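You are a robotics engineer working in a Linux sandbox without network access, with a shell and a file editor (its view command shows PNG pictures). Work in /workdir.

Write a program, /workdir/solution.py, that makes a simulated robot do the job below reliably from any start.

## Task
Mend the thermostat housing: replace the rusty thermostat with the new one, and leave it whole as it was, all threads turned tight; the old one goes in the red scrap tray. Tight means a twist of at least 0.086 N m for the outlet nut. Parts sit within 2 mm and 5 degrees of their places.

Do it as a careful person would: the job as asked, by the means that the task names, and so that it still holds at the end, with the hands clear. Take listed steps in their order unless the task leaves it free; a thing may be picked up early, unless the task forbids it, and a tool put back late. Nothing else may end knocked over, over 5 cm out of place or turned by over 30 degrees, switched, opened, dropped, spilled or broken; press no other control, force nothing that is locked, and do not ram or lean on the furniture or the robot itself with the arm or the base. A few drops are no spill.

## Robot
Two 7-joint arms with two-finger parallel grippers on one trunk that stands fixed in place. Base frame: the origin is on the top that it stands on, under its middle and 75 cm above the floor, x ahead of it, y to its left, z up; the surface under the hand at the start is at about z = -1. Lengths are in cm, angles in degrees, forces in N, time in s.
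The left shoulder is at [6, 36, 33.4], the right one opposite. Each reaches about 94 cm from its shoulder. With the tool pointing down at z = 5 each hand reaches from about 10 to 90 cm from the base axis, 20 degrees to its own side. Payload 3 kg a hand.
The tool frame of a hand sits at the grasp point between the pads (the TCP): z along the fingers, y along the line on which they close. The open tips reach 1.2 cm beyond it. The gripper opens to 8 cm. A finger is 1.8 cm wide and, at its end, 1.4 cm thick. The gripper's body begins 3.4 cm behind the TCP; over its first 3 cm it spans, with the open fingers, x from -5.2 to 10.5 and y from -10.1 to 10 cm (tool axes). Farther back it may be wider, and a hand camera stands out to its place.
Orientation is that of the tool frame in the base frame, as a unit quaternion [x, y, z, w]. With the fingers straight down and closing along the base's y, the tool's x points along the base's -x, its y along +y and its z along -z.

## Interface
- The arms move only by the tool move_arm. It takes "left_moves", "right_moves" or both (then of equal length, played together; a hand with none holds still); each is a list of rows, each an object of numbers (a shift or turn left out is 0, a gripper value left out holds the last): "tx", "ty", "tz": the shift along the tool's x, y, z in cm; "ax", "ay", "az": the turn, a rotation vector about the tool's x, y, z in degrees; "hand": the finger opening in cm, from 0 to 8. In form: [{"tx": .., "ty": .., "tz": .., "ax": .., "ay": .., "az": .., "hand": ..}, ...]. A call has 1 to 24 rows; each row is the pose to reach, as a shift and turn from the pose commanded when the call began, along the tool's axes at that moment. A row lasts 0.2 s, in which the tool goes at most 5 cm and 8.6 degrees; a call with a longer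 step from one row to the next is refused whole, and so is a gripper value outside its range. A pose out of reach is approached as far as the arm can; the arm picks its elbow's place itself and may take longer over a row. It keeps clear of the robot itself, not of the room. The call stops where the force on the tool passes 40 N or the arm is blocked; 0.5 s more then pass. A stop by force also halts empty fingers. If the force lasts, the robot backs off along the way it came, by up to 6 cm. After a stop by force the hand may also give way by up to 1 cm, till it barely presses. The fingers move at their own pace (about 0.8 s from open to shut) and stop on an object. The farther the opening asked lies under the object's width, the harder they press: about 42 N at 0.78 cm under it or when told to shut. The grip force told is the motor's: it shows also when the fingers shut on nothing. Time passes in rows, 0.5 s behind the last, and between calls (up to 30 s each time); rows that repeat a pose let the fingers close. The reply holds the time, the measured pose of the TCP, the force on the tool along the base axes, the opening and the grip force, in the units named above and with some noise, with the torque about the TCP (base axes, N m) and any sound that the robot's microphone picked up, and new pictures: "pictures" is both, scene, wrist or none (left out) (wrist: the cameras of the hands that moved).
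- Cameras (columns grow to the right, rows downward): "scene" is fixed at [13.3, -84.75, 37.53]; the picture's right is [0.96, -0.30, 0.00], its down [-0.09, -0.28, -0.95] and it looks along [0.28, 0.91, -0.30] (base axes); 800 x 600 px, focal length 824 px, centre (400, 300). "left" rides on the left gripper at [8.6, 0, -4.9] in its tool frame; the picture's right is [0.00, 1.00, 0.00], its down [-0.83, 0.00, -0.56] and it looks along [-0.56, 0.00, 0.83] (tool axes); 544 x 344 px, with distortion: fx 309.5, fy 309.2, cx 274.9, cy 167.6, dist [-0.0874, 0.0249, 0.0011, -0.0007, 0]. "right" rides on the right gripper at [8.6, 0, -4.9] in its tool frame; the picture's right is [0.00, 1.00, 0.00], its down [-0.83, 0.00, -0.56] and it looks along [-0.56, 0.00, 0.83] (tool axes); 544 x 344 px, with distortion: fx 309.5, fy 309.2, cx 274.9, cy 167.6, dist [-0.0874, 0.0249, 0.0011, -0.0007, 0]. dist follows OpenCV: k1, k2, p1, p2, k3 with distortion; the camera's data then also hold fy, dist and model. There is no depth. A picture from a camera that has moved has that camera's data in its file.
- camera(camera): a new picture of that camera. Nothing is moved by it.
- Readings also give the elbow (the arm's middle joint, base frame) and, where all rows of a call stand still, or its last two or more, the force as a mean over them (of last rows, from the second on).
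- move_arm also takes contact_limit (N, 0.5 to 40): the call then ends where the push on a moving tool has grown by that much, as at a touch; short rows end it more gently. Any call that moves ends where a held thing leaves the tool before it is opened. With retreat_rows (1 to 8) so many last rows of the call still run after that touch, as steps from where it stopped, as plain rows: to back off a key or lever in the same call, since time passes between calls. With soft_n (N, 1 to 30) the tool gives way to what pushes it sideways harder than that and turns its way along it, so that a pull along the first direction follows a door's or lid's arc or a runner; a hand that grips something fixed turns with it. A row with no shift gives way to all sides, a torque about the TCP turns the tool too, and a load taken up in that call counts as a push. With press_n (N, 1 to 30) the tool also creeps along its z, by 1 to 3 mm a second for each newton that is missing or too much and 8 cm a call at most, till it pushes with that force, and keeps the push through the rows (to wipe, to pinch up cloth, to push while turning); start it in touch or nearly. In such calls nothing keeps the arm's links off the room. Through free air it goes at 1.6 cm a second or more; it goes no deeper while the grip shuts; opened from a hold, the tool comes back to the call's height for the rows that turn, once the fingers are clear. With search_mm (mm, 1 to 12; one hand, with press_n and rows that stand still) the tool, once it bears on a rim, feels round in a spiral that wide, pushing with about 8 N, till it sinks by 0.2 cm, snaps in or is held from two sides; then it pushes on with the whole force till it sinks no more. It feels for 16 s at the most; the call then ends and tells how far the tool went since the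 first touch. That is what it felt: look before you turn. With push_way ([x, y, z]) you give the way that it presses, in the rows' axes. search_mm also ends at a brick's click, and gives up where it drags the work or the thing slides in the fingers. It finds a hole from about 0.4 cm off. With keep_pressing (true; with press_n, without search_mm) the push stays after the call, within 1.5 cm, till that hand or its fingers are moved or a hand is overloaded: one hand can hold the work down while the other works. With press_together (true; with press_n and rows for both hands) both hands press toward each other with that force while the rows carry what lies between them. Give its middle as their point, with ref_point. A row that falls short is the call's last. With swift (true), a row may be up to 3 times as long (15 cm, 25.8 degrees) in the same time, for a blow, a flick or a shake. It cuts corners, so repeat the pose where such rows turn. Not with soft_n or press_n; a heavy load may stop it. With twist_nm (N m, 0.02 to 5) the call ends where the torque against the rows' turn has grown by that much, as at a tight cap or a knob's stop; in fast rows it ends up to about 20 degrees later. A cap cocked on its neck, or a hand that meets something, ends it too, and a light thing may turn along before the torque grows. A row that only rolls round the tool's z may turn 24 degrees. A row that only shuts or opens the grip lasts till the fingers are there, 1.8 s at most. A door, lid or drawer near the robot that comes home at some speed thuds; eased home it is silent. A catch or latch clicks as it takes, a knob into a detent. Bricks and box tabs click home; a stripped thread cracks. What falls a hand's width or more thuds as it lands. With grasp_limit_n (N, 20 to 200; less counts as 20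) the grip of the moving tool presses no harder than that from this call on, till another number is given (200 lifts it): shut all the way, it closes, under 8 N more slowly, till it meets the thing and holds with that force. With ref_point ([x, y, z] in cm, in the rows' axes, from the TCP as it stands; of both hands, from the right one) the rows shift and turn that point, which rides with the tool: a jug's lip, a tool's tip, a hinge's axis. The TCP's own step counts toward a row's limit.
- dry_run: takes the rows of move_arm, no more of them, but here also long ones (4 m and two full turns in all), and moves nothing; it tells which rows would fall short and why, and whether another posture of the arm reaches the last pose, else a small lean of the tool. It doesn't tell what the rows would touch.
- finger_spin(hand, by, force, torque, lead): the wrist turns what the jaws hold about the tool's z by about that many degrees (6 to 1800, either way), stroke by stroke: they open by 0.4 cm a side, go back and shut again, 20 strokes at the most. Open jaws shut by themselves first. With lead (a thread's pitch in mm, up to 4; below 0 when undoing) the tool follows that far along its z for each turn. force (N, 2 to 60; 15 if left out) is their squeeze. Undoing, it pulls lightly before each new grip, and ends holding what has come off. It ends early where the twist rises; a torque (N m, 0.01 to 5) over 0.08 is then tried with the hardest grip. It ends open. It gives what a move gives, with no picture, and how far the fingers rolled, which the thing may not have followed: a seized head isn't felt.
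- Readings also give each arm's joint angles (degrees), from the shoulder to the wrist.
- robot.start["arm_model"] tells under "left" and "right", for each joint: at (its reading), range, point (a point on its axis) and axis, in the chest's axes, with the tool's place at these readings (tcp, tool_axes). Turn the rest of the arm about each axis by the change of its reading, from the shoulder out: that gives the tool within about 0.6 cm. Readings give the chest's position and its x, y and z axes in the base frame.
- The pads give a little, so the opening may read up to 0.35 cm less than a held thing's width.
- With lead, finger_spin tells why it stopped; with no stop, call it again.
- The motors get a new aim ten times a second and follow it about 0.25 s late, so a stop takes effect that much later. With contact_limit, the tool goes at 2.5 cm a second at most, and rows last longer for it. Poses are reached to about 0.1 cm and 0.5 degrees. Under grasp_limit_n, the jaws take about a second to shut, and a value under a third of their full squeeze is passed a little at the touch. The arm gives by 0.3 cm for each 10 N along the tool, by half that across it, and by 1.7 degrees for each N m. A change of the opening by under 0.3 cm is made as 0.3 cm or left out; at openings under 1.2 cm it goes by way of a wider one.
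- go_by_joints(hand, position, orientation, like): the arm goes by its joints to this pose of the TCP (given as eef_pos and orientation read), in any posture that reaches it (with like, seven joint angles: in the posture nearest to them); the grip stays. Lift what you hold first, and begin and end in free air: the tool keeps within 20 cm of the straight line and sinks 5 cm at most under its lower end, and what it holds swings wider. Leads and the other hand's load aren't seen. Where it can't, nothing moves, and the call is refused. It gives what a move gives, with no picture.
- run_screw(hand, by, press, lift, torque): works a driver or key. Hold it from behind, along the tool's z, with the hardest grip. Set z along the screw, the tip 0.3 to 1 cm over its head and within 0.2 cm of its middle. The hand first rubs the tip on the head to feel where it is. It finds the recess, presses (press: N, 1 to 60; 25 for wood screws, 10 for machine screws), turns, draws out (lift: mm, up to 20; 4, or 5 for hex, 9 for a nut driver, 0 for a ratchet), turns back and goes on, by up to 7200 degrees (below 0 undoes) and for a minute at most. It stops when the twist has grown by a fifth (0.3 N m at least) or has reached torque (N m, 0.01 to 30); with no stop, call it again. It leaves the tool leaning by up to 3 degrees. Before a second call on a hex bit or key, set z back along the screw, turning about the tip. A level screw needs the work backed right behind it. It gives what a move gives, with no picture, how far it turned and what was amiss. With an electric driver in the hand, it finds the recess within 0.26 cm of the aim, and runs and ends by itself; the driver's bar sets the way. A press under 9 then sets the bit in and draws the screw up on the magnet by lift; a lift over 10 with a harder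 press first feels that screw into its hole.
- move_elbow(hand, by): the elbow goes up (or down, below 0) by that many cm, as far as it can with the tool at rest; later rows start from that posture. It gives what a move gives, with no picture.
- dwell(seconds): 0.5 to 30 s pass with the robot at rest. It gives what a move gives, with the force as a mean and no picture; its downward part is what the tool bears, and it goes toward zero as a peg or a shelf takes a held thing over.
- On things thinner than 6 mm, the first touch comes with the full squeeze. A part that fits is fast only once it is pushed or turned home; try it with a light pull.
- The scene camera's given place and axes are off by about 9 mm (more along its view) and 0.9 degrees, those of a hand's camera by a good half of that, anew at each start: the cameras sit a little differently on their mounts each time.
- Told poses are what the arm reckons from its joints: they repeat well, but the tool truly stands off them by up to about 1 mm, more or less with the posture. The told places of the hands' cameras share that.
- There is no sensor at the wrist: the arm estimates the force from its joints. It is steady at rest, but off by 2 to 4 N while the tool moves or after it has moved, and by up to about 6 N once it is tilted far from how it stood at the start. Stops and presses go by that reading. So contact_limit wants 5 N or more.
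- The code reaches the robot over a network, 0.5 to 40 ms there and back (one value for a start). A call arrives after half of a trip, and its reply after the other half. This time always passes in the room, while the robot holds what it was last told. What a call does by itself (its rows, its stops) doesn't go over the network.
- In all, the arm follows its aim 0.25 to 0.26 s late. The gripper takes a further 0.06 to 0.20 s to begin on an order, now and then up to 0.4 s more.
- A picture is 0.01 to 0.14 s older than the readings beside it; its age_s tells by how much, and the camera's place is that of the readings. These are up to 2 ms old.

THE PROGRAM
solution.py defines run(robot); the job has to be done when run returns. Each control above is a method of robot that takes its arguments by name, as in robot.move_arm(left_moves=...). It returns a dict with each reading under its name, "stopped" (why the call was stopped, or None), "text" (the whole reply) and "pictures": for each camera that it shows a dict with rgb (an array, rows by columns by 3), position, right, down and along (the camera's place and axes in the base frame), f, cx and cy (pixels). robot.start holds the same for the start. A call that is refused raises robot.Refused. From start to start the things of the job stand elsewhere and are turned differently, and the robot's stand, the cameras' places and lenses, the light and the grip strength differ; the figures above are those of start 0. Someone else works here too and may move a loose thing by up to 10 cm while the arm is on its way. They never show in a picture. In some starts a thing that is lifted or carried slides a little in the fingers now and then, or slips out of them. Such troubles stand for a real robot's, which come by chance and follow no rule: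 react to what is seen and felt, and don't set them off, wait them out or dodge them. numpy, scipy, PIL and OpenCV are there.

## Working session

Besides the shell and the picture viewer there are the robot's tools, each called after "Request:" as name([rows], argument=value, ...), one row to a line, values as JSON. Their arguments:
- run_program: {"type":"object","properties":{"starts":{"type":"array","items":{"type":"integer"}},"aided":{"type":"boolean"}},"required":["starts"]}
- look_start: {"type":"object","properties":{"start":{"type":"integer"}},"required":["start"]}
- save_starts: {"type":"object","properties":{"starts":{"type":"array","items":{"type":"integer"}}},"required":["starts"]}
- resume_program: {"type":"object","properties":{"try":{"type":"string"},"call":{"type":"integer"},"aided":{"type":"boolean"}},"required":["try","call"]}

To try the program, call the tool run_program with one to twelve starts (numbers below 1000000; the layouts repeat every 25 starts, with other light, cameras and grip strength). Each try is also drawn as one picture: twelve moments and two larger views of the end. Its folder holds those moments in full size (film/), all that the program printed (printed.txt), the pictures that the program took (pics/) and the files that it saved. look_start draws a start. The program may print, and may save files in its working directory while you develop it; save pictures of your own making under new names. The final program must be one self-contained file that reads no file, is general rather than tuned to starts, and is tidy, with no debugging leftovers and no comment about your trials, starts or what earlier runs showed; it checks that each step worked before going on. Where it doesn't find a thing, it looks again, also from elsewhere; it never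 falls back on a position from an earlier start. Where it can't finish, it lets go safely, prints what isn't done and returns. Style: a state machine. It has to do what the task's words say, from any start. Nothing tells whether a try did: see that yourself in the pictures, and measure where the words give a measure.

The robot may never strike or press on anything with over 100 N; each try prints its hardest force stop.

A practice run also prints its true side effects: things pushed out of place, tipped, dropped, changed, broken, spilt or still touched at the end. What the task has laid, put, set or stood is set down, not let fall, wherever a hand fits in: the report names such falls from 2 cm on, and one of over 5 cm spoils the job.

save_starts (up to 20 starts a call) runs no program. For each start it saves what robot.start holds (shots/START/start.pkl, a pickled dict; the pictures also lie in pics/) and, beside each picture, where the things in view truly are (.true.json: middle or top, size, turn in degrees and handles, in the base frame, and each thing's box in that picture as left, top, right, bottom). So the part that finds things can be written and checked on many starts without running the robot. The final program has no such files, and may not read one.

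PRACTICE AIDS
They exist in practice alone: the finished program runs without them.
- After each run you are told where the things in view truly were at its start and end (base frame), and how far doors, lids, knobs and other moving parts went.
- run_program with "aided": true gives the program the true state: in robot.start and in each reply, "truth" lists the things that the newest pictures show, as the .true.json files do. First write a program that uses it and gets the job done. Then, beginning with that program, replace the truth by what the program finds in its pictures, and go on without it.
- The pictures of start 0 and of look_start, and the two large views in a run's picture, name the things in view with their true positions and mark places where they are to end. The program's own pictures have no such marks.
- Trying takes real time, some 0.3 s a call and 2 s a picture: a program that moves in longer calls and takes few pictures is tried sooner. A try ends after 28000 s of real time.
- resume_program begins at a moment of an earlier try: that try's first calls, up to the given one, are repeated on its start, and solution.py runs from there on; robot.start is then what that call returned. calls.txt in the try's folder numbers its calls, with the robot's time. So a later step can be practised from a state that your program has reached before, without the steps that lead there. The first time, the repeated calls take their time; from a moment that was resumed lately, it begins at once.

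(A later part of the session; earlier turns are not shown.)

```bash
cd /workdir && cat src/e*.py src/f*.py
```

```text
STUD_ANGLES = np.array([0.0, 120.0, 240.0])
STUDS = 5.0 * heading(STUD_ANGLES)
THERMOSTAT_SEAT, OUTLET_SEAT, NUT_SEAT, STUD_TOP = 2.2, 5.2, 7.2, 8.3
PITCH, THREAD_FLATS = 0.125, 36
TRAY_FLOOR = 0.4
NUT_PINCH, NUT_SLACK = 1.1, 1.85
NUT_RESTS = (0, 98, 180)
ROUND = 1


def webs(paint, zs):
    corners = block(paint, (3.3, 4.3), (-0.3, 0.3), zs).corners
    return [Solid(paint, corners @ turn_z(angle).T, crisp=False) for angle in STUD_ANGLES]


def thermostat_solids(metal, rubber):
    return [post(metal, (1.4, 0), (1.4, 2.6), crisp=False), post(rubber, (2.7, 2.6), (2.7, 2.83), sides=36),
            post(metal, (2.37, 2.83), (2.37, 2.85), sides=36), post(metal, (1.0, 2.83), (1.0, 3.9), (0.82, 4.1))]


def finger_solids(gap):
    solids = []
    for ys in np.outer([1, -1], gap / 2 + np.array([0, 0.4, 0.94, 1.43, 2.2])):
        solids += [block('black', (-0.87, 0.87), ys[:2], (-3, 1), crisp=False),
                   block('black', (-0.87, 0.87), ys[1:3], (-3, 1)), block('grey', (-0.87, 0.87), ys[2:4], (-0.6, 1)),
                   block('grey', (-1, 1), ys[2::2], (-3, -0.6), crisp=False)]
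    return solids


HOUSING = [block('black', (-4.4, 6.1), (-6.4, 6.4), (0, 0.6), crisp=False),
           block('grey', (-4.5, 6.2), (-6.5, 6.5), (0.6, 0.65)), post('grey', (3.47, 0.65), (3.47, 4.8), sides=36),
           *(Solid('grey', [(*3.47 * heading(first + angle), z) for angle in range(0, 61, 10) for z in (4.8, 5.2)])
             for first in range(0, 360, 60)),
           spout('grey', (1.41, 3), (1.41, 7.5), angle=180, height=2.8),
           spout('grey', (0.9, 3), (0.9, 8), angle=-60, height=2.8),
           spout('brass', (1.0, 3.3), (1.0, 4.6), angle=60, height=2.8, crisp=False),
           spout('green', (0.75, 4.6), (0.75, 6.62), angle=60, height=2.8), *webs('grey', (0.65, 4.8)),
           *(post('grey', (0.92, 0.65), (0.92, 5.2), at=stud) for stud in STUDS),
           *(post('grey', (0.39, 5.2), (0.39, 8.1), (0.26, STUD_TOP), at=stud, sides=16) for stud in STUDS)]
OUTLET = [post('black', (3.49, 0), (3.49, 0.6), sides=36), post('black', (2.45, 0.6), (2.45, 1.7)),
          post('black', (1.6, 1.7), (1.6, 5.5)), post('black', (1.71, 5.5), (1.59, 6)), *webs('black', (0, 1.2)),
          *(post('black', (0.92, 0), (0.92, 2), at=stud) for stud in STUDS)]
NUT = [post('brass', (0.8, 0), (0.85, 0.12)),
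       Solid('brass', np.vstack([rings([(0.75, 0.12), (0.75, 1.0)], 6), rings([(0.62, 1.1)], 18)]))]
TRAY = [Solid('red', np.vstack([rings([(0.6, 0), (1.2, 3)], 12) + (x, y, 0)
                                for x in (-6.3, 6.3) for y in (-4.3, 4.3)]))]
LEAFLET = [Solid('plain', [(x, y, z) for y in (-21, 21) for x, z in ((0, 0), (0.3, 0), (13.6, 26.5))]),
           block('plain', (0.3, 19.3), (-21, 21), (0, 0.3), crisp=False)]


# ---------------------------------------------------------------- seeing

# Mean and spread of log(red / green), log(blue / green) and log brightness, each relative to the blue table top.
PAINTS = {
    'table': ((0.0, 0.0, -0.1), (0.06, 0.055, 0.5)),
    'grey': ((0.20, -0.24, 0.45), (0.06, 0.07, 0.40)),
    'black': ((0.19, -0.20, -0.9), (0.08, 0.09, 0.45)),
    'brass': ((0.38, -0.85, 0.25), (0.08, 0.22, 0.5)),
    'rust': ((0.75, -0.7, -0.15), (0.18, 0.2, 0.5)),
    'green': ((-0.85, -0.85, 0.0), (0.35, 0.25, 0.5)),
    'red': ((1.4, -0.25, -0.4), (0.35, 0.15, 0.55))}
MIXES = {'plain': {'grey': 1, 'black': 1}, 'rubber': {'grey': 0.5, 'black': 1}, 'brown': {'rust': 1, 'brass': 1}}
LOOKALIKES = {'grey': ('grey', 'rubber'), 'black': ('black', 'rubber'),
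              'brass': ('brass', 'brown'), 'brown': ('brass', 'brown')}
MOUNT_LEEWAY = np.array([0.4, 0.4, 0.8, 0.008, 0.008, 0.008])


class Picture:
    """A hand camera's picture, with the odds of each paint at each pixel."""

    def __init__(self, shot, arm, body):
        self.arm = arm
        self.told = frame_at(shot['position'])
        self.told[:3, :3] = np.column_stack([shot['right'], shot['down'], shot['along']])
        self.focus, self.centre = np.array([shot['f'], shot['fy']]), np.array([shot['cx'], shot['cy']])
        self.distortion = shot['dist']
        self.fingers = Thing('fingers', finger_solids(arm.gap), arm.frame)
        self.rgb = cv2.GaussianBlur(np.float32(shot['rgb']), (0, 0), 0.7)
        red, green, blue = np.moveaxis(np.log(self.rgb + 4), 2, 0)
        colour = np.stack([red - green, blue - green, (red + green + blue) / 3], -1)
        known = arm.table_colour
        blueness = np.percentile((blue - red)[green > 3.5], 88) if known is None else known[1] - known[0]
        bluish = (blue - red > blueness - 0.15) & (green > 3.5)
        if known is None or bluish.mean() > 0.03:
            arm.table_colour = np.median(colour[bluish], 0)
        colour -= arm.table_colour
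        odds = [(1 + (((colour - np.float32(mean)) / np.float32(spread)) ** 2).sum(2) / 8) ** -5.5 / np.prod(spread)
                for mean, spread in PAINTS.values()]
        self.odds = dict(zip(PAINTS, np.float32(odds / (sum(odds) + 1e-3))))
        for mix, shares in MIXES.items():
            self.odds[mix] = sum(share * self.odds[paint] for paint, share in shares.items())
        self.clear = np.ones(self.rgb.shape[:2], np.float32)
        ball = rings([(0.5, -1), (1.1, -0.4), (1.1, 0.4), (0.5, 1)], 8)
        for a, b, radius in body:
            self.hide(np.vstack([a + radius * ball, b + radius * ball]))
        self.beside_robot = self.clear > 0
        for solid in self.fingers.solids:
            self.hide(carried(arm.frame, solid.corners * (1, 1, 1.3)))

    def hide(self, corners):
        corners = corners[within(self.frame, corners)[:, 2] > 1]
        if len(corners):
            cv2.fillConvexPoly(self.clear, cv2.convexHull(np.int32(self.pixels(corners))), 0)

    def hide_thing(self, thing, paints=None):
        for solid in thing.solids:
            if paints is None or solid.paint in paints:
                self.hide(carried(thing.frame, solid.corners))

    @property
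    def frame(self):
        return self.told @ nudge(self.arm.mount)

    def pixels(self, points):
        local = within(self.frame, points)
        x, y = np.moveaxis(local[..., :2] / np.maximum(local[..., 2:], 0.1), -1, 0)
        k1, k2, p1, p2, _ = self.distortion
        r2 = np.minimum(x * x + y * y, 2)
        scale = 1 + k1 * r2 + k2 * r2 * r2 + 2 * (p1 * np.clip(y, -2, 2) + p2 * np.clip(x, -2, 2))
        return np.stack([x * scale + p2 * r2, y * scale + p1 * r2], -1) * self.focus + self.centre

    def shows(self, points, margin=4):
        pixels = self.pixels(points)
        inside = np.clip(pixels, margin, np.subtract(self.rgb.shape[1::-1], 1 + margin))
        return (pixels == inside).all(-1) & self.beside_robot[np.int32(inside[..., 1]), np.int32(inside[..., 0])]

    def outline(self, thing, others, spacing):
        """Points on a thing's visible outline, the step of one pixel outward at each, and the paint inside."""
        camera = self.frame
        points, steps, owners = [np.zeros((0, 3))], [np.zeros((0, 3))], []
        for index, solid in enumerate(thing.solids):
            corners = carried(thing.frame, solid.corners)
            local = within(camera, corners)
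            if not solid.crisp or local[:, 2].min() < 0.5:
                continue
            flat = local[:, :2] / local[:, 2:] * self.focus
            hull = cv2.convexHull(np.float32(flat), returnPoints=False)[:, 0]
            after = np.roll(hull, -1)
            lengths = np.minimum(np.linalg.norm(flat[after] - flat[hull], axis=1), 600)
            along = np.interp(np.arange(0.5, lengths.sum(), spacing), np.r_[0, lengths.cumsum()], range(len(hull) + 1))
            edge = along.astype(int)
            tangents = corners[after[edge]] - corners[hull[edge]]
            found = corners[hull[edge]] + (along - edge)[:, None] * tangents
            outward = np.cross(tangents, found - camera[:3, 3])
            size = within(camera, found)[:, 2:] / self.focus[0]
            points.append(found)
            steps.append(size * outward / np.linalg.norm(outward, axis=1, keepdims=True))
            owners += [index] * len(found)
        points, steps, owners = np.concatenate(points), np.concatenate(steps), np.array(owners, int)
        seen = self.shows(points)
        points, steps, owners = points[seen], steps[seen], owners[seen]
        targets = np.concatenate([points + offset * steps for offset in (-0.5, 0.5, 2.5)])
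        solids, met, _ = first_hits([thing, *others], camera[:3, 3], targets)
        paints = np.array([solid.paint for solid in solids] + [''])
        inner, outer, beyond = met.reshape(3, -1)
        keep = (inner == owners) & (paints[outer] != paints[owners]) & (paints[beyond] == paints[outer])
        return points[keep], steps[keep], paints[owners[keep]]

    def edges(self, points, steps, paints, reach):
        """How many pixels outward of each outline point the picture has its edge, and how sure that is."""
        offsets = np.arange(-reach - 3, reach + 4)
        where = np.float32(self.pixels(points[:, None] + offsets[:, None] * steps[:, None]))
        colours = cv2.remap(self.rgb, where, None, cv2.INTER_LINEAR, borderMode=cv2.BORDER_REPLICATE)
        odds = np.zeros(where.shape[:2])
        for paint in set(paints):
            odds[paints == paint] = cv2.remap(self.odds[paint], where[paints == paint], None, cv2.INTER_LINEAR)
        slope = np.linalg.norm(colours[:, 3:-1] - colours[:, 1:-3], axis=2)
        before, here, after = slope[:, :-2], slope[:, 1:-1], slope[:, 2:]
        inside, outside = np.maximum(odds[:, :-6], odds[:, 1:-5]), np.minimum(odds[:, 5:-1], odds[:, 6:])
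        sure = (here > before) * (here >= after) * here / (here + 10) * np.clip(1.5 * (inside - outside), 0, 1)
        best = np.arange(len(points)), np.argmax(sure / (1 + (offsets[3:-3] / reach) ** 2), 1)
        shift = 0.5 * (after - before)[best] / np.maximum((2 * here - before - after)[best], 1e-3)
        return offsets[3:-3][best[1]] + np.clip(shift, -0.5, 0.5), sure[best]


def levers(frame, points, ways):
    """How far the points go along their ways for each shift and turn of a frame that carries them."""
    ways = ways @ frame[:3, :3]
    return np.hstack([ways, np.cross(within(frame, points), ways)])


def align(pictures, thing, others, freedom, yaw=0.0, calibrate=False, reaches=(10, 6, 4, 3, 2), lax=1.0):
    """Move a thing till its outline lies on the pictures' edges. Returns the share that does.

    The freedom is how far it may shift and turn, along level axes at the yaw. Calibrating also moves the camera.
    """
    arm = pictures[0].arm
    frame, pivot = thing.frame, frame_at(thing.place, yaw)
    leeway = np.r_[freedom[:3], np.radians(freedom[3:]), MOUNT_LEEWAY * calibrate]
    change, share = np.r_[np.zeros(6), arm.mount * calibrate], 0.0
    for reach in reaches:
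        rows, misses, weights, slack = [], [], [], []
        for picture in pictures:
            jobs = [(thing, [*others, picture.fingers], 1)] + [(picture.fingers, [], 0)] * calibrate
            for measured, hiding, moves in jobs:
                points, steps, paints = picture.outline(measured, hiding, 3.0)
                if len(points):
                    miss, sure = picture.edges(points, steps, paints, reach)
                    gain = steps / (steps ** 2).sum(1, keepdims=True)
                    rows.append(np.hstack([moves * levers(pivot, points, gain), -levers(picture.frame, points, gain)]))
                    misses.append(miss)
                    weights.append(sure)
                    slack.append(1.0 + 0.04 * np.linalg.norm(gain, axis=1))
        if sum(map(len, rows)) < 10:
            return 0.0
        rows, misses, weights = np.concatenate(rows), np.concatenate(misses), np.concatenate(weights)
        wanted, scaled, left = misses + rows @ change, rows * leeway, misses
        for scale in reach * np.array([1, 0.5, 0.3, 0.3]):
            weighted = scaled.T * weights / (1 + (left / scale) ** 2) ** 2 / 2.0
            change = leeway * np.linalg.solve(weighted @ scaled + np.eye(12), weighted @ wanted)
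            left = wanted - rows @ change
        share = np.mean((abs(left) < lax * np.concatenate(slack)) & (weights > 0.15))
        thing.frame = pivot @ nudge(change[:6]) @ np.linalg.inv(pivot) @ frame
        if calibrate:
            arm.mount = change[6:]
    return share


def plan_view(pictures, points, paints):
    """The odds of each paint at a grid of points, over all the pictures that show them."""
    total, count = [0.015] * len(paints), 0.1
    for picture in pictures:
        where = np.float32(picture.pixels(points))
        shown = cv2.remap(picture.clear, where, None, cv2.INTER_NEAREST)
        total = [known + shown * cv2.remap(picture.odds[paint], where, None, cv2.INTER_LINEAR)
                 for known, paint in zip(total, paints)]
        count = count + shown
    return [known / count for known in total]


def probes(thing, eye, ground):
    """Points on a thing and on the ground round it as seen from the eye, and their paints."""
    corners = carried(thing.frame, thing.corners)
    floor = corners[:, 2].min()
    shadow = (eye + (corners - eye) * (eye[2] - floor) / (eye[2] - corners[:, 2:]))[:, :2]
    margin = 0.16 * np.ptp(shadow, axis=0)
    xs, ys = np.linspace(shadow.min(0) - margin, shadow.max(0) + margin, 30).T
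    targets = np.stack([*np.meshgrid(xs, ys), np.full((30, 30), floor)], -1).reshape(-1, 3)
    solids, met, points = first_hits([thing], eye, targets)
    away, nearest = ndimage.distance_transform_edt(met.reshape(30, 30) < 0, return_indices=True)
    heights = points.reshape(30, 30, 3)[tuple(nearest)].reshape(-1, 3)[:, 2:]
    keep = (away.ravel() < 3.2) & (away.ravel() != 1)
    points = eye + (targets - eye) * (eye[2] - heights) / (eye[2] - floor)
    return points[keep], [solids[index].paint if index >= 0 else ground for index in met[keep]]


def likely_frames(pictures, thing, frames, span, cell, ground, count):
    """The best matches of a thing's paints among the frames, each shifted by up to span in x and y."""
    centre = frames[0][:3, 3]
    eye = pictures[0].frame[:3, 3] if len(pictures) == 1 else centre + (0, 0, 200)
    sets = [probes(Thing(thing.name, thing.solids, frame), eye, ground) for frame in frames]
    sets = [(np.int32(np.round((points - centre) / (cell, cell, 2 * cell))), paints) for points, paints in sets]
    pad = max(abs(cells[:, :2]).max() for cells, _ in sets)
    half = np.int32(np.divide(span, cell))
    grid = np.stack(np.meshgrid(*(cell * np.arange(-n - pad, n + pad + 1) for n in half), 0, indexing='ij'), -1)
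    wanted = {(level, paint) for cells, paints in sets for level, paint in zip(cells[:, 2], paints)}
    layers = {}
    for level in {level for level, _ in wanted}:
        keys = [key for key in wanted if key[0] == level]
        points = grid[:, :, 0] + centre + (0, 0, 2 * cell * level)
        layers.update(zip(keys, plan_view(pictures, points, [paint for _, paint in keys])))
    scores = []
    for cells, paints in sets:
        sums = {paint: np.zeros(2 * half + 1, np.float32) for paint in set(paints)}
        for (i, j, level), paint in zip(cells + (pad, pad, 0), paints):
            sums[paint] += layers[level, paint][i:i + 2 * half[0] + 1, j:j + 2 * half[1] + 1]
        scores.append(np.average([np.log(0.05 + total / paints.count(paint)) for paint, total in sums.items()], 0,
                                 [min(paints.count(paint), 8) for paint in sums]))
    scores, found = np.array(scores), []
    for _ in range(count):
        k, i, j = np.unravel_index(scores.argmax(), scores.shape)
        found.append((np.exp(scores[k, i, j]), frame_at((*cell * ((i, j) - half), 0)) @ frames[k]))
        for layer, frame in zip(scores, frames):
            if angle_between(frame, frames[k]) < 35:
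                cv2.circle(layer, (int(j), int(i)), int(0.6 * thing.radius / cell), -9, -1)
    return found


def spot(pictures, thing, frames, span, others, count, rise=0.0):
    """Put a thing where its paints and its outline match best, but not on one of its kind. Returns how well they do."""
    cell, results = 0.25 * thing.radius ** 0.5, []
    for score, thing.frame in likely_frames(pictures, thing, frames, span, cell, 'table', count):
        if not results or score > 0.7 * results[0][1]:
            share = align(pictures, thing, others, (2, 2, rise, 0, 0, 10), reaches=(10, 6, 4, 3))
            if not any(other.name == thing.name and np.linalg.norm(other.place - thing.place) < 1 for other in others):
                results.append((share * score, score, thing.frame))
    match, _, thing.frame = max(results, key=lambda result: result[0], default=(0, 0, frames[0]))
    return match


def likely_places(pictures, part, others, low, high):
    """The places in a box where the pictures show most of a part's paint that is not another thing's."""
    paint = part.solids[0].paint
    for picture, thing in product(pictures, others):
        picture.hide_thing(thing, ('plain', *LOOKALIKES[paint]))
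    cell = 0.3 * part.radius ** 0.5
    grid = np.stack(np.meshgrid(*(np.arange(*ends, cell) for ends in zip(low, high)), indexing='ij'), -1)
    votes = np.prod([0.2 + plan_view([picture], grid.reshape(len(grid), -1, 3), [paint])[0] for picture in pictures], 0)
    votes = ndimage.gaussian_filter(votes.reshape(grid.shape[:3]), 0.4 * part.radius / cell, mode='constant')
    peaks = votes == ndimage.maximum_filter(votes, 5)
    return grid[peaks][np.argsort(-votes[peaks])[:30]]


def tumble(pictures, part, others, place):
    """Turn a part about a place into the way that it lies in the pictures. Returns how well it matches them."""
    leans, sway = (range(0, 181, 30), 20) if part.wide else (NUT_RESTS, 2)
    freedom, rough, fine = (1, 1, 1, sway, sway, 20), [], []
    for lean, roll in product(leans, range(0, part.period, 30)):
        for way in np.linspace(0, 360, max(1, round(12 * heading(lean)[1])), endpoint=False):
            turn = frame_at(place, way) @ nudge([0, 0, 0, 0, np.radians(lean), 0]) @ frame_at(0, roll)
            part.frame = turn @ frame_at(-part.corners.mean(0))
            rough.append((align(pictures, part, others, freedom, reaches=(16, 10, 6, 4)), part.frame))
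    for _, part.frame in sorted(rough, key=lambda result: -result[0])[:10]:
        fine.append((align(pictures, part, others, freedom, reaches=(6, 4, 3, 2, 2), lax=0.35), part.frame))
    _, part.frame = max(fine, key=lambda result: result[0])
    return align(pictures, part, others, freedom, reaches=[2])


def seat_camera(pictures):
    """Find roughly how the camera sits on its mount, from the fingers that it shows."""
    arm, fingers = pictures[0].arm, pictures[0].fingers
    shifts = np.mgrid[-1.4:1.5:0.1, -1.4:1.5:0.1, -2.4:2.5:0.15].reshape(3, -1).T
    points, steps, paints = pictures[0].outline(fingers, [], 12)
    scores = np.zeros(len(shifts))
    for point, step, paint in zip(points, steps, paints):
        moved = point - shifts @ pictures[0].frame[:3, :3].T
        where = np.float32(pictures[0].pixels(np.stack([moved - 3 * step, moved + 3 * step])))
        for picture in pictures:
            inside, outside = cv2.remap(picture.odds[paint], where, None, cv2.INTER_LINEAR, None, cv2.BORDER_REPLICATE)
            scores += inside * (1.2 - outside)
    arm.mount = np.r_[arm.mount[:3] + shifts[scores.argmax()], np.zeros(3)]
```

```bash
cd /workdir && cat src/g*.py
```

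```text
# ---------------------------------------------------------------- getting about and finding things

# Joint angles from where an arm begins its work to where it waits; it swings folded up, clear of the walls.
SWING = np.array([[60, -22, 0, 135, 0, 67, 0], [20, -45, 0, 158, 0, 67, 0],
                  [-80, -45, 0, 158, 0, 67, 0], [-90, 0, 0, 110, 0, 70, 0.0]])
READY, ASIDE = SWING[0], SWING[-1]
HUB = np.array([26.0, 0.0, 24.0])
TABLE_CELLS = np.stack(np.meshgrid(np.arange(-40.0, 80), np.arange(-65.0, 66), indexing='ij'), -1)
WALL_MARGIN, ELBOW_ROOM = 1.5, 8.0
# What a way costs: beginning it afresh, changing arms for it, a way that is hard to go, and one that cannot be gone.
FRESH_START, CHANGE_OF_ARMS, AWKWARD, HOPELESS = 5.0, 15.0, 20.0, 100.0
BATCH = 64
# Which pose of a way stands above the task's first one.
ABOVE = 5
NEAR_VIEW, FAR_VIEW = (6, 10, 15, 22), (22, 32)


def routes(start, tasks, heights):
    """Ways from a pose through each task's poses: up, across straight or by the hub, turning either way, and down."""
    options = []
    short_turn = wrap(tasks[:, 0, 3] - start[3])
    for turn in (short_turn, short_turn - np.copysign(360, short_turn)):
        work = tasks.copy()
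        work[..., 3] += (start[3] + turn - tasks[:, 0, 3])[:, None]
        first = np.tile(start, (len(tasks), 1, 1))
        straight = np.linspace(first[:, 0], work[:, 0], 5, axis=1)
        straight[..., 2] = np.maximum(straight[..., 2], heights[:, None])
        detour = straight[:, [0, 0, 2, 4, 4]]
        detour[:, 1:4, :3] = HUB
        options += [np.concatenate([first, across, work], 1) for across in (straight, detour)]
    return np.stack(options)


def shortfall(margins, least, wanted):
    """The cost of the narrowest margin along each way."""
    margin = margins.min(1)
    return HOPELESS * (margin < least) + AWKWARD * np.clip((wanted - margin) / (wanted - least), 0, 2) ** 2


def view_tasks(place, yaws, heights):
    """Poses from which the hand camera shows a place."""
    return np.array([[[*(place[:2] - heading(yaw) * (slope * (height + 5) - 8.6)), place[2] + height, yaw, 0]]
                     for height in heights for slope in (0.6, 0.85) for yaw in yaws])


class Bench:
    """The things on the table, and the arms that move among them."""

    def __init__(self, robot, things):
        self.robot, self.things = robot, list(things)
        self.arms = [Arm(robot, side) for side in SIDES]
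        self.arm = None
        self.table, self.bare, self.wall = -0.5, None, None
        self.held, self.hold = None, None
        self.homes, self.lost, self.hemmed_in, self.bumps = {}, [], set(), []

    def other(self, arm):
        return self.arms[1 - self.arms.index(arm)]

    def host(self, part):
        """The thing that bears a part, or the part itself."""
        return next((thing for thing in self.things if part in thing.parts), part)

    def frame(self, part):
        host = self.host(part)
        return part.frame if host is part else host.frame @ host.parts[part]

    def around(self, thing):
        return [other for other in [*self.things, self.held] if other not in (thing, None)]

    def stands(self, thing):
        return thing.lean < 15 and abs(thing.place[2] - self.table) < 0.3

    def detach(self, part):
        """A part is no longer where it was: in the hand, on a host or on the table."""
        host = self.host(part)
        part.frame = self.frame(part)
        if part is self.held:
            part.frame, self.held = self.arm.frame @ self.hold, None
        elif host is part:
            self.things.remove(part)
        else:
            host.bear({other: frame for other, frame in host.parts.items() if other is not part})

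    def lose(self, part, why):
        """Note that a part has to be searched for. Returns the trouble to raise."""
        self.detach(part)
        self.lost.append(part)
        self.hemmed_in.discard(part)
        return Trouble(f'the {part.name} {why}')

    def crossing_heights(self, start, ends):
        """How high the tool has to go so that its load and its body pass over what stands near each straight way."""
        hang, width = 2.5, 9.0
        if self.held:
            load = carried(self.arm.frame @ self.hold, self.held.corners) - self.arm.position
            span = np.linalg.norm(load[:, :2], axis=1).max()
            hang, width = 1.0 - load[:, 2].min() + span * (self.held.lean > 15), span + 3.5
        ways = np.linspace(start[:3], ends[:, :3], 24) * (1, 1, 0) + (0, 0, self.table + 2)
        heights = np.full(len(ends), self.table + hang + 0.5)
        for thing in self.things:
            if thing.top < HUB[2]:
                distance = thing.distance(ways).min(0)
                heights = np.maximum(heights, thing.top + np.select([distance < width, distance < 15], [hang, 0], -99))
        return heights

    def rate(self, arm, tasks, opening=3.0, spare=None, afresh=True):
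        """The best way for an arm through each task, and what it costs. The spare thing is meant to be touched."""
        if len(tasks) > BATCH:
            halves = [self.rate(arm, half, opening, spare, afresh) for half in np.array_split(tasks, 2)]
            return [np.concatenate(results) for results in zip(*halves)]
        joints, others = (READY, ASIDE) if afresh else (arm.joints, self.other(arm).joints)
        start = pose_of(link_frames(READY, arm.side)[7]) if afresh else arm.pose
        options = routes(start, tasks, self.crossing_heights(start, tasks[:, 0]))
        ways = options.reshape(-1, *options.shape[2:])
        poses = np.linspace(ways[:, :-1], ways[:, 1:], 5, axis=2)[:, :, 1:].reshape(len(ways), -1, 5)
        track, short = roll_out(joints, poses, arm.side)
        poses, track, short = poses[:, 3:], track[:, 3:], short[:, 3:]
        own, centres = self_clearance(track, arm.side, others)
        fingers = np.array([(0, side * (opening / 2 + y), z) for side in (-1, 1) for y, z in FINGER_BALLS])
        tips = poses[:, :, None, :3] + np.einsum('...ij,nj->...ni', tool_axes(poses), fingers)
        from_wall = -(centres[..., :2] @ self.wall[:2] + self.wall[2]) - WALL_MARGIN
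        room = (np.minimum(centres[..., 2] - self.table, from_wall) - ARM_BALLS[:, 4]).min(-1)
        centres, radii = np.concatenate([centres, tips], 2), np.r_[ARM_BALLS[:, 4], [FINGER_RADIUS] * len(fingers)]
        for thing in self.things:
            if thing is not spare:
                room = np.minimum(room, (thing.distance(centres, 3.0) - radii).min(-1))
        play = np.minimum(track - JOINT_LOW, JOINT_HIGH - track).min(-1)
        costs = (shortfall(own, 0.5, 6) + shortfall(room, 0.3, 3) + shortfall(play, 1.5, 12)
                 + HOPELESS * (short.max(1) > 1) + (abs(np.diff(ways, axis=1)).sum(1) * (2, 2, 2, 1, 2)).sum(1) / 100)
        if self.held:
            costs += (ways[:, :, 2].max(1) - ways[:, -1, 2]) / 2
        for place in self.bumps:
            costs += 2 * AWKWARD * (np.linalg.norm(ways[:, ABOVE, :3] - place, axis=1) < 4)
        costs = costs.reshape(len(options), -1)
        return costs.min(0), options[costs.argmin(0), range(len(tasks))]

    def approach(self, tasks, opening=None, spare=None, extra=lambda arm: 0.0, limit=HOPELESS):
        """Bring a hand above the first pose of the easiest task. Returns which task that is."""
        @cache
        def rated(arm, afresh):
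            costs, ways = self.rate(arm, np.array(tasks), opening or self.arm.gap + 1, spare, afresh)
            return costs + extra(arm), ways

        options = [(self.arm, False, 0), (self.arm, True, FRESH_START)]
        options += [] if self.held else [(self.other(self.arm), True, CHANGE_OF_ARMS)]
        if rated(self.arm, False)[0].min() > FRESH_START:
            options.sort(key=lambda option: rated(*option[:2])[0].min() + option[2])
        for arm, afresh, _ in options[:1] + [option for option in options[1:] if option[1]]:
            costs, ways = rated(arm, afresh)
            if afresh and costs.min() < limit:
                self.take_up(arm)
            for index in np.argsort(costs)[:24]:
                if costs[index] < limit and arm.reaches(ways[index][1:]):
                    self.travel(ways[index], None if self.held else opening)
                    return index
        raise OutOfReach('no hand gets there')

    def travel(self, way, opening):
        """Go up and across. After a bump all ways are gone more slowly, and those to the same place are shunned."""
        step = (2.0 if self.held else 3.0) / (1 + len(self.bumps))
        try:
            self.arm.move(way[1], step=step)
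            self.arm.move(*way[2:ABOVE + 1], opening=opening, step=step)
        except Bump:
            self.bumps.append(way[ABOVE, :3])
            raise

    def withdraw(self):
        """Lift the working hand clear of everything, into the posture from which it begins."""
        arm = self.arm
        ready = pose_of(link_frames(READY, arm.side)[7])
        _, (way,) = self.rate(arm, np.array([[ready]]), afresh=False)
        arm.move(way[1], step=2.5)
        arm.play(subdivide(way[1:], 3.0, 7.5))
        with suppress(self.robot.Refused):
            arm.take_posture(READY)

    def take_up(self, arm):
        """Let this arm work, with the other one out of its way."""
        way_in = SWING[-2::-1] if self.arm else [READY]
        if self.arm:
            self.withdraw()
        if arm is not self.arm:
            self.arm = None
            for joints in SWING[1:]:
                self.other(arm).take_posture(joints)
            for joints in way_in:
                arm.take_posture(joints)
            self.arm = arm

    def look(self, arm=None):
        arm = arm or self.arm
        other = self.other(arm)
        body = MAST_CAPSULES + placed_capsules(arm.joints, arm.side, 3) + placed_capsules(other.joints, other.side)
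        picture = Picture(self.robot.camera(camera=arm.side)['pictures'][arm.side], arm, body)
        if self.held:
            self.held.frame = arm.frame @ self.hold
            picture.hide_thing(self.held)
        return picture

    def views(self, place, heights, spare=None):
        """Pictures of a place from three sides, each with empty jaws at another opening."""
        arm = self.arm
        for yaw, opening in ((50, 7.0), (130, 4.0), (210, 1.5)):
            tasks = view_tasks(place, -arm.sign * (yaw + np.arange(-30, 31, 15)), heights)
            prices = tasks[:, 0, 2] - tasks[0, 0, 2] + abs(tasks[:, 0, 3] + arm.sign * yaw) / 15
            with suppress(OutOfReach):
                self.approach(tasks, opening, spare, lambda other: prices + HOPELESS * (other is not arm))
                arm.jaws(0 if self.held else opening)
                yield self.look()

    def sees(self, thing, *pictures):
        """Bring a thing's frame up to date from pictures. Returns whether they show it."""
        before, others = thing.frame, self.around(thing)
        rise = 0.0 if self.arm.calibrated else 1.0
        seen = align(pictures, thing, others, (0.7, 0.7, rise, 0, 0, 5)) > 0.45
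        if not seen:
            frames = [frame_at(before[:3, 3], yaw) @ frame_at(-before[:3, 3]) @ before
                      for yaw in np.arange(0, thing.period, 10) - thing.period // 20 * 10]
            seen = (spot(pictures, thing, frames, (18, 18), others, 8, rise) > 0.25
                    and align(pictures, thing, others, (0.7, 0.7, rise, 0, 0, 5)) > 0.5)
        thing.frame = frame_at((0, 0, before[2, 3] - thing.place[2])) @ thing.frame if seen else before
        return seen

    def guesses(self, thing):
        """Places on the table at which to look for a thing: where it was, then ever farther from there."""
        places = np.array([(*place, self.table) for place in [thing.place[:2], *product((12, 30), (-35, 0, 35))]])
        return places[np.argsort(np.linalg.norm(places - thing.place, axis=1))]

    def find(self, thing):
        """Look for a thing, from elsewhere if need be. Returns whether it was in view where it was thought to be."""
        place = thing.place
        if self.sees(thing, self.look()):
            return np.linalg.norm(thing.place - place) < 1.5
        if not any(self.sees(thing, picture) for picture in self.views(place, FAR_VIEW)):
            raise self.lose(thing, 'is not to be seen')
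        return False

    def search(self, thing, hint):
        """Look all over the table for a lost thing, and see how it lies."""
        last = thing.frame
        for guess in self.guesses(thing):
            pictures = list(self.views(guess, FAR_VIEW))
            thing.frame = frame_at(guess, bearing(last[:, 0]))
            if pictures and (thing.wide and self.sees(thing, *pictures) or self.traces(thing, pictures, hint)):
                if self.stands(thing):
                    turn = wrap(thing.yaw - bearing(last[:, 0]), thing.period)
                    thing.frame = frame_at((*thing.place[:2], self.table), bearing(last[:, 0]) + turn)
                self.lost.remove(thing)
                self.things.append(thing)
                return
        thing.frame = last
        raise Trouble(f'the {thing.name} is nowhere to be seen')

    def traces(self, part, pictures, hint):
        """Look closely where the pictures show a fallen part's paint, and at a hint. Returns whether it is there."""
        if part.period > 120:
            return False
        size = part.radius
        places = likely_places(pictures, part, self.things, part.place - (22, 22, size), part.place + (22, 22, 15))
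        bare = self.cells()[self.bare]
        places = [place for place in places if np.linalg.norm((bare - place)[:, :2], axis=1).min() < 2]
        for place in places[:1] + [hint] + places[1:3]:
            pictures = list(self.views(place, np.add(NEAR_VIEW, size)))
            if len(pictures) > 1:
                if place is not hint:
                    place = likely_places(pictures, part, self.things, place - 3 * size, place + 3 * size)[0]
                if tumble(pictures, part, self.things, place) > 0.6:
                    return True
        return False

    def calibrate(self, thing):
        """Measure the camera's mount from views round a thing; the first camera also measures the table's height."""
        arm = self.arm
        sights = [(picture, thing.place) for picture in self.views(thing.place + (0, 0, 4), (10, 14, 20, 28), thing)
                  if self.sees(thing, picture)]
        if len(sights) < 2 or np.ptp([place for _, place in sights], axis=0).max() > 1.5:
            self.find(thing)
            raise Trouble(f'the {thing.name} was not seen in one place from two sides')
        pictures, freedom = [picture for picture, _ in sights], (1, 1, not self.other(arm).calibrated, 0, 0, 5)
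        if align(pictures, thing, self.around(thing), freedom, calibrate=True, reaches=(16, 10, 6, 4, 3, 2, 2)) < 0.45:
            raise Trouble(f'the views of the {thing.name} do not agree')
        arm.calibrated = True

    def set_table(self, height):
        """All the things stand on a table of this height."""
        self.table = height
        for thing in self.things:
            thing.frame = frame_at((*thing.place[:2], height), thing.yaw)

    def cells(self):
        return np.dstack([TABLE_CELLS, np.full(TABLE_CELLS.shape[:2], self.table)])

    def map_table(self, pictures, board):
        """Note which cells are table top with nothing tall on it, and the wall along its edge behind a board."""
        cells = self.cells()
        bare = [plan_view([picture], cells, ['table'])[0] > 0.5 for picture in pictures]
        covered = [thing.distance(cells) < 1.5 for thing in self.things if thing is not board]
        self.bare = ndimage.binary_opening(ndimage.binary_closing(np.any(bare + covered, 0)))
        edges = ConvexHull(TABLE_CELLS[self.bare]).equations
        edges = edges[edges[:, :2] @ heading(board.yaw) > 0.85]
        self.wall = edges[np.argmax(edges @ (*carried(board.frame, board.corners)[:, :2].mean(0), 1))]

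    def free_places(self, thing, margin, near, count, apart):
        """Places apart from each other where a thing can stand on the table, the nearest first."""
        cells = self.cells()
        room = ndimage.distance_transform_edt(self.bare & (cells[..., 0] > 0))
        for other in self.around(thing):
            room = np.minimum(room, other.distance(cells) - ELBOW_ROOM * (other in self.hemmed_in))
        cells, places = cells[room > thing.radius + margin], []
        while len(cells) and len(places) < count:
            places.append(cells[np.linalg.norm(cells[:, :2] - near[:2], axis=1).argmin()])
            cells = cells[np.linalg.norm(cells - places[-1], axis=1) > apart]
        if not places:
            raise Trouble(f'there is no room for the {thing.name}')
        return places
```

```bash
cd /workdir && cat src/h*.py
```

```text
# ---------------------------------------------------------------- handling things

TIGHT_TWIST, WRENCH_SQUEEZE, WRENCH_PRESS = 0.086, 28, 0.45
# A nut is turned with the fingertips this much higher than it is carried, clear of its flange.
TURNING_RISE = 0.22
# Where a part that does not go in is tried next, in steps of the play of its fit.
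PECKS = np.vstack([np.zeros((2, 2)), heading(np.arange(6) * 60), 1.8 * heading(np.arange(10) * 36)])
PARKING_YAWS = range(0, 360, 60)
# The tilts of the tool with which a fallen part is stood up; close over the table only the middle ones are possible.
ROCKING = np.array([-40, -28, -22, -12, 0, 15, 30, 38, 45, 52, 60])
# A part that is let go at a greater lean than this stays lying.
TIPPING = 50

# Where a part is to go: frames to choose from and their prices, the thing that is to bear it,
# whether the tool has to be upright there, and how far it has to turn to both sides.
Goal = namedtuple('Goal', 'frames prices host upright sweep', defaults=[0.0, None, False, 0.0])


def swept(pose, sweep):
    """The task of taking a pose and turning by the sweep to both sides."""
    return [pose, turned(pose, -sweep), turned(pose, sweep)] if sweep else [pose]


def tip_reach(slant):
    """How far the fingertips reach beyond the TCP along a way that slants from them."""
    return abs(heading(slant)) @ (1.2, 0.9)


def grasp_pose(part, frame, yaw, tilt=0.0):
    """The pose that grasps a part in a frame: a wide one by its top if the hand is on that side, else by its foot."""
    yaw = bearing(frame[:, 0]) + yaw
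    slant = wrap(tilt - np.degrees(np.arctan2(frame[:2, 2] @ heading(yaw), frame[2, 2])))
    x, y, z = carried(frame, (0, 0, part.grip.tips + tip_reach(slant) if part.wide and abs(slant) < 90 else 0.3))
    floor = carried(frame, part.corners)[:, 2].min()
    return np.array([x, y, max(z, floor + 0.3 + tip_reach(tilt)), yaw, tilt])


def spin_nut(arm, flats):
    """Turn the nut between the open jaws by so many flats (above 0: undo), in strokes of 30 degrees to each side."""
    poses, openings, middle, way = [], [], arm.pose, np.sign(flats)
    for _ in range(abs(flats)):
        poses += [turned(middle, way * angle) for angle in (10, -10, -30)]
        for angle in (-30, -10, 10, 30, 30):
            poses.append(turned(raised(middle, way * PITCH * (angle + 30) / 360), way * angle))
        openings += [NUT_SLACK] * 3 + [NUT_PINCH] * 4 + [NUT_SLACK]
        middle = raised(middle, way * PITCH / 6)
    stopped = arm.play(poses + [turned(middle, way * 15), middle], openings, grasp_limit_n=200)
    if stopped:
        raise Trouble(f'the nut cannot be turned: {stopped}')


def felt_twist(arm):
    """The mean torque over a few small turns in the tightening direction; each move shifts the single readings."""
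    readings = []
    for _ in range(8):
        arm.move(turned(arm.pose, -1))
        readings.append(arm.twist)
    return np.mean(readings)


def wrench_nut(arm, first, last):
    """One firm stroke between two angles that also holds the housing down. Returns the twist if the nut sticks fast.

    A nut that sticks pries the jaws apart, so their squeeze limits the twist. It is read against that of open jaws.
    """
    middle, twist = arm.pose, None
    arm.move(turned(middle, first), opening=NUT_SLACK, turn=20)
    narrowest = arm.jaws(0, WRENCH_SQUEEZE)
    if narrowest < NUT_PINCH:
        raise Trouble('there is no nut between the jaws')
    arm.move(raised(arm.pose, -WRENCH_PRESS), step=0.06)
    for pose in subdivide([arm.pose, turned(arm.pose, last - first)], 1, 10):
        arm.move(pose, turn=20)
        narrowest = min(narrowest, arm.gap)
        if last < first and arm.gap > narrowest + 0.05:
            twist = felt_twist(arm)
            break
    arm.move(raised(arm.pose, WRENCH_PRESS), opening=NUT_SLACK, step=0.12)
    if twist is None:
        arm.move(raised(middle, PITCH * (last - first) / 360), turn=20)
        return None
    arm.move(turned(middle, 8), turn=20)
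    return twist - felt_twist(arm)


class Fitter(Bench):
    """Picks things up and puts them down."""

    def look(self, arm=None):
        picture = super().look(arm)
        if self.held:
            self.check_hold(picture)
        return picture

    def check_hold(self, picture):
        """See that the part is still in the jaws, and whether it has slid there."""
        arm, part = self.arm, self.held
        if arm.gap < part.grip.width - 0.35:
            raise self.lose(part, 'has slipped out of the fingers')
        expected = part.frame
        freedom = (0.3, 0.1, 0.3, 1, 8, 3) if part.wide else (0, 0, 0.3, 0, 0, 0)
        share = align([picture], part, self.things, freedom, arm.pose[3], reaches=(16, 10, 6, 4, 3, 2))
        if share > 0.55 and np.linalg.norm(carried(part.frame - expected, part.corners), axis=1).max() > 0.12:
            self.hold = np.linalg.inv(arm.frame) @ part.frame
        part.frame = arm.frame @ self.hold

    def reach(self, part, grips, extra, sweep=0.0, limit=HOPELESS):
        """Put the open jaws round a part, in the easiest of the grips (yaw, tilt)."""
        host = self.host(part)
        opening = part.grip.opening + 0.7 * (host.lean > 15)
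        for _ in range(5):
            tasks = [swept(grasp_pose(part, self.frame(part), *grip), sweep) for grip in grips]
            self.hemmed_in.add(host)
            index = self.approach(tasks, opening, host, extra, limit)
            self.hemmed_in.remove(host)
            above = carried(self.frame(part), part.corners)[:, 2].max() - tasks[index][0][2] + 1.8
            if not self.arm.calibrated:
                self.calibrate(host)
            elif self.find(host):
                self.arm.lower(raised(grasp_pose(part, self.frame(part), *grips[index]), above))
                if self.find(host):
                    pose = grasp_pose(part, self.frame(part), *grips[index])
                    self.arm.settle(raised(pose, above), 0.08)
                    self.arm.lower(pose, step=0.3)
                    self.arm.settle(pose, 0.06)
                    return
        raise Trouble(f'the {part.name} does not stay in one place')

    def grasp(self, part):
        """Shut the jaws on a part, which draws it to their middle, and see where along the pads it lies."""
        arm = self.arm
        excess = arm.jaws(0) - part.grip.width
        if not -0.3 < excess < (0.3 if self.stands(self.host(part)) else 1.0):
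            raise self.lose(part, 'is not in the jaws as it should be')
        self.detach(part)
        spin = (bearing(part.frame[:3, :3].T @ arm.axes[:, 1]) - 90) * part.alike_all_round
        hold = np.linalg.inv(arm.frame) @ part.frame @ frame_at(0, spin)
        if part.wide:
            hold[:3, :3] = Rotation.align_vectors(hold[:3, 2] * (1, 0, 1), hold[:3, 2])[0].as_matrix() @ hold[:3, :3]
        hold[1, 3] = -hold[1, 2] * part.corners[:, 2].max() / 2
        part.frame = arm.frame @ hold
        if align([self.look()], part, self.things, (0.2, 0, 0, 0, 0, 0), arm.pose[3]) > 0.7:
            hold = np.linalg.inv(arm.frame) @ part.frame
        self.held, self.hold = part, hold

    def lift(self, part):
        """Take the part between the jaws and draw it gently out of what it sits in."""
        self.grasp(part)
        self.arm.move(raised(self.arm.pose, 4.0 if part.wide and not self.stands(part) else 1.0), step=0.6)
        self.look()

    def carrying_pose(self, frame):
        """The tool pose that brings the held part into a frame."""
        return pose_of(frame @ np.linalg.inv(self.hold))

    def onward(self, part, goal, tilts):
        """What it costs to bring a part to a goal: by arm, by yaw and tilt of the grip, and by frame."""
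        yaws = [0] if part.alike_all_round or not goal.host else part.grip.yaws
        tasks = np.array([swept(grasp_pose(part, frame, yaw, tilt), goal.sweep)
                          for yaw, tilt, frame in product(yaws, tilts, goal.frames)])
        costs = [self.rate(arm, tasks, part.grip.opening, goal.host or part)[0] for arm in self.arms]
        return np.reshape(costs, (2, len(yaws), len(tilts), -1)) + goal.prices

    def fetch(self, part, goal, bearable=HOPELESS):
        """Pick a part up in a grip that also gets it to a goal, unless that adds more to the cost than is bearable."""
        tilts = [0] if goal.upright or self.host(part) is not part else part.grip.tilts
        costs = self.onward(part, goal, tilts).min(3) + np.abs([tilts] * len(part.grip.yaws)) / 5
        self.reach(part, list(product(part.grip.yaws, tilts)), lambda arm: costs[self.arms.index(arm)].ravel(),
                   limit=min(costs.min() + bearable, HOPELESS))
        self.lift(part)

    def parking(self, part, near):
        """Frames in which a part can stand on the table, apart from everything."""
        places = self.free_places(part, 1.0 + 2.0 / part.radius, near, 28, 3.5 + 0.7 * part.radius)
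        return [frame_at(place, yaw) for place, yaw in product(places, PARKING_YAWS)]

    def stopover(self, part, goal):
        """Places on the table, priced by what it costs to take a part from there to a goal."""
        frames, tilts = self.parking(part, HUB), [0] if goal.upright else part.grip.tilts
        costs = self.onward(part, Goal(frames), tilts) + self.onward(part, goal, tilts).min((1, 3), keepdims=True)
        prices = costs.min((0, 1, 2)).reshape(-1, len(PARKING_YAWS)).min(1)
        return Goal(frames, prices.repeat(len(PARKING_YAWS)))

    def shift(self, part, goal):
        """Take a part and stand it on the table."""
        self.fetch(part, goal)
        self.set_down(goal)

    def bring(self, part, goal):
        """Take a part in a grip that gets it to a goal, by way of the table if that is easier."""
        try:
            self.fetch(part, goal, AWKWARD)
        except OutOfReach:
            self.shift(part, self.stopover(part, goal))
            self.fetch(part, goal)

    def stand_up(self, part):
        """Pick a fallen part up with the tool tilted its way, and put it down with the tool tilted back."""
        grips = list(product(bearing(part.frame[:, 2]) - part.yaw + np.arange(0, 360, 22.5), ROCKING))
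        x, y, z = (part.frame[:3, 2] @ tool_axes([grasp_pose(part, part.frame, *grip) for grip in grips])).T
        slants, skews = np.degrees(np.arctan2(x, -z)), np.degrees(np.arctan2(abs(y), np.hypot(x, z)))
        costs = abs(slants - np.clip(slants, -22, 45)) / 2 + abs(slants) / 10 + skews / 2
        if part.wide:
            costs += HOPELESS * ((skews > 25) | (abs(slants) > 88) & (part.lean < 120))
        self.reach(part, grips, lambda arm: costs - costs.min())
        self.lift(part)
        self.park()

    def hover(self, host, seats, height, sweep=0.0):
        """Bring the held part to a height over one of the seats on a host, best the first. Returns that seat."""
        for _ in range(4):
            tasks = [swept(self.carrying_pose(host.frame @ seat), sweep) for seat in seats]
            seat = seats[self.approach(tasks, None, host, lambda arm: 4.0 * (np.arange(len(seats)) > 0))]
            if self.find(host):
                self.arm.move(raised(self.carrying_pose(host.frame @ seat), height), step=1.0)
                if self.find(host):
                    return seat
        raise Trouble(f'the {host.name} does not stay in one place')

    def sinks_to(self, pose):
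        """Lower the held part a little beyond a pose. Returns whether nothing held it up before that."""
        self.arm.go(raised(pose, -0.12), step=0.1)
        return self.arm.position[2] < pose[2] + 0.18

    def lower(self, frame):
        """Lower the held part the last bit, till it stands in a frame."""
        if not any(self.sinks_to(self.carrying_pose(frame)) for _ in range(2)):
            if self.arm.position[2] > self.carrying_pose(frame)[2] + 0.5:
                raise Trouble(f'the {self.held.name} does not come down')

    def let_go(self, frame, host=None):
        """The held part now stands in a frame, by itself or relative to a host."""
        part, self.held = self.held, None
        if host:
            host.bear({**host.parts, part: frame})
        else:
            part.frame = frame
            self.things.append(part)

    def release(self, frame, host=None):
        arm, opening = self.arm, self.held.grip.opening
        self.let_go(frame, host)
        arm.move(raised(arm.pose, 0.1))
        arm.jaws(opening)
        arm.move(raised(arm.pose, 3.5), step=1.0)

    def set_down(self, goal):
        """Put the held part on the table, in the easiest of a goal's frames."""
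        part, tasks = self.held, [[self.carrying_pose(frame)] for frame in goal.frames]
        frame = goal.frames[self.approach(tasks, part.grip.opening, extra=lambda arm: goal.prices)]
        self.check_bare(frame[:3, 3], self.look())
        self.arm.lower(raised(self.carrying_pose(frame), 0.6))
        self.look()
        self.lower(frame)
        self.release(frame)
        if not self.stands(part):
            raise self.lose(part, 'was put down askew')
        self.find(part)

    def check_bare(self, place, picture):
        """See that nothing unknown stands where the held part is to go."""
        for thing in self.things:
            picture.hide_thing(thing)
        picture.clear = cv2.erode(picture.clear, np.ones((15, 15)))
        cells = self.cells()
        taken = (plan_view([picture], cells, ['table'])[0] < 0.05) & self.bare
        if np.sum(taken & (np.linalg.norm(cells - place, axis=2) < self.held.radius + 2)) > self.held.radius:
            self.bare &= ~taken
            raise Trouble(f'something stands where the {self.held.name} was to go')

    def stance(self, tilt):
        """The frame of the held part over the origin, with the tool at a tilt and as low as a table lets it come."""
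        frame = np.eye(4)
        frame[:3] = tool_axes((0, 0, 0, 0, tilt)) @ self.hold[:3]
        lowest = min(carried(frame, self.held.corners)[:, 2].min(), -0.15 - tip_reach(tilt))
        frame[:3, 3] = 0, 0, frame[2, 3] - lowest
        return frame

    def park(self):
        """Put the held part on a free piece of the table: upright, or else lying so that it can be stood up next."""
        part, slant = self.held, self.carrying_pose(np.eye(4))[4]
        tilts = [slant] if abs(slant) < 20 else [np.clip(slant, ROCKING[0], ROCKING[-1]), -22, 15, 45]
        places = self.parking(part, (self.arm.position + HUB) / 2)
        frames = np.concatenate([places @ self.stance(tilt) for tilt in tilts])
        leans = np.degrees(np.arccos(np.clip(frames[:, 2, 2], -1, 1)))
        prices, lying = leans - np.clip(leans - TIPPING, 0, 100 - TIPPING), leans > TIPPING
        if lying.any():
            regrips = [[(*frame[:2, 3], self.table + 2, bearing(frame[:, 2]), 40)] for frame in frames[lying]]
            prices[lying] += self.rate(self.arm, np.array(regrips))[0] / 2
        self.set_down(Goal(frames, prices - prices.min()))

    def insert(self, host, seats, depth, play, sweep=0.0):
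        """Push the held part home into one of the seats on a host. Returns that seat."""
        seat = self.hover(host, seats, depth + 0.4, sweep)
        for peck in PECKS:
            pose = self.carrying_pose(host.frame @ seat) + (*play * peck, 0, 0, 0)
            self.arm.settle(raised(pose, depth + 0.15), play / 3)
            if all(self.sinks_to(raised(pose, height)) for height in (depth - 0.5, 0) if height >= 0):
                self.look()
                return seat
            self.arm.move(raised(pose, depth + 0.4), step=0.4)
            if not self.find(host):
                break
        raise Trouble(f'the {self.held.name} does not go into its place')

    def sits(self, part, picture):
        """Whether a picture shows a part where it belongs on its host."""
        host = self.host(part)
        if not self.sees(host, picture):
            return False
        part.frame = seat = self.frame(part)
        hiding = [Thing(other.name, other.solids, self.frame(other)) for other in host.parts if other is not part]
        share = align([picture], part, hiding, (0.3, 0.3, 0.3, 4, 4, 4) if part.wide else (0, 0, 0.3, 0, 0, 4))
        off = np.linalg.norm(carried(part.frame - seat, part.corners.mean(0)))
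        return share > 0.4 and off < 0.2 and part.lean < 3.5

    def check_still(self, host):
        """See that a host has not turned along with a nut."""
        before = host.frame
        if not self.sees(host, self.look()) or angle_between(before, host.frame) > 8:
            self.homes.setdefault(host, before)
            raise Trouble(f'the {host.name} turns along with a nut')

    def note_turn(self, nut, flats):
        host = self.host(nut)
        frame = host.parts[nut].copy()
        frame[2, 3] = max(frame[2, 3] + flats * PITCH / 6, NUT_SEAT)
        host.bear({**host.parts, nut: frame})
        self.check_still(host)

    def screw(self, nut, flats):
        """Run the nut between the open jaws up (above 0) or down its stud."""
        for count in np.diff(np.linspace(0, flats, 2 + abs(flats) // 12).round().astype(int)):
            spin_nut(self.arm, count)
            self.note_turn(nut, count)

    def tighten(self, nut):
        """Turn the nut between the open jaws down firmly till it is tight. Returns the twist that it has borne."""
        beginnings = []
        for _ in range(27):
            twist = wrench_nut(self.arm, beginnings.pop() if beginnings else 30, -30)
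            self.note_turn(nut, -1)
            if twist is not None and twist > 1.25 * TIGHT_TWIST:
                return twist
            if twist is not None:
                # The jaws may have shut on the nut's corners, where they have no purchase.
                beginnings = beginnings or [30, -10, 10]
        raise Trouble('a nut does not get tight')

    def free_hand(self):
        """Put down what the hand holds, or let go of what it touches, and lift it clear."""
        if self.held:
            self.arm.jaws(0)
            self.look()
            self.park()
        else:
            self.arm.jaws(min(self.arm.gap + 0.7, 8))
            self.arm.move(raised(self.arm.pose, np.clip(HUB[2] - self.arm.pose[2], 0, 4)), step=1.0)
```

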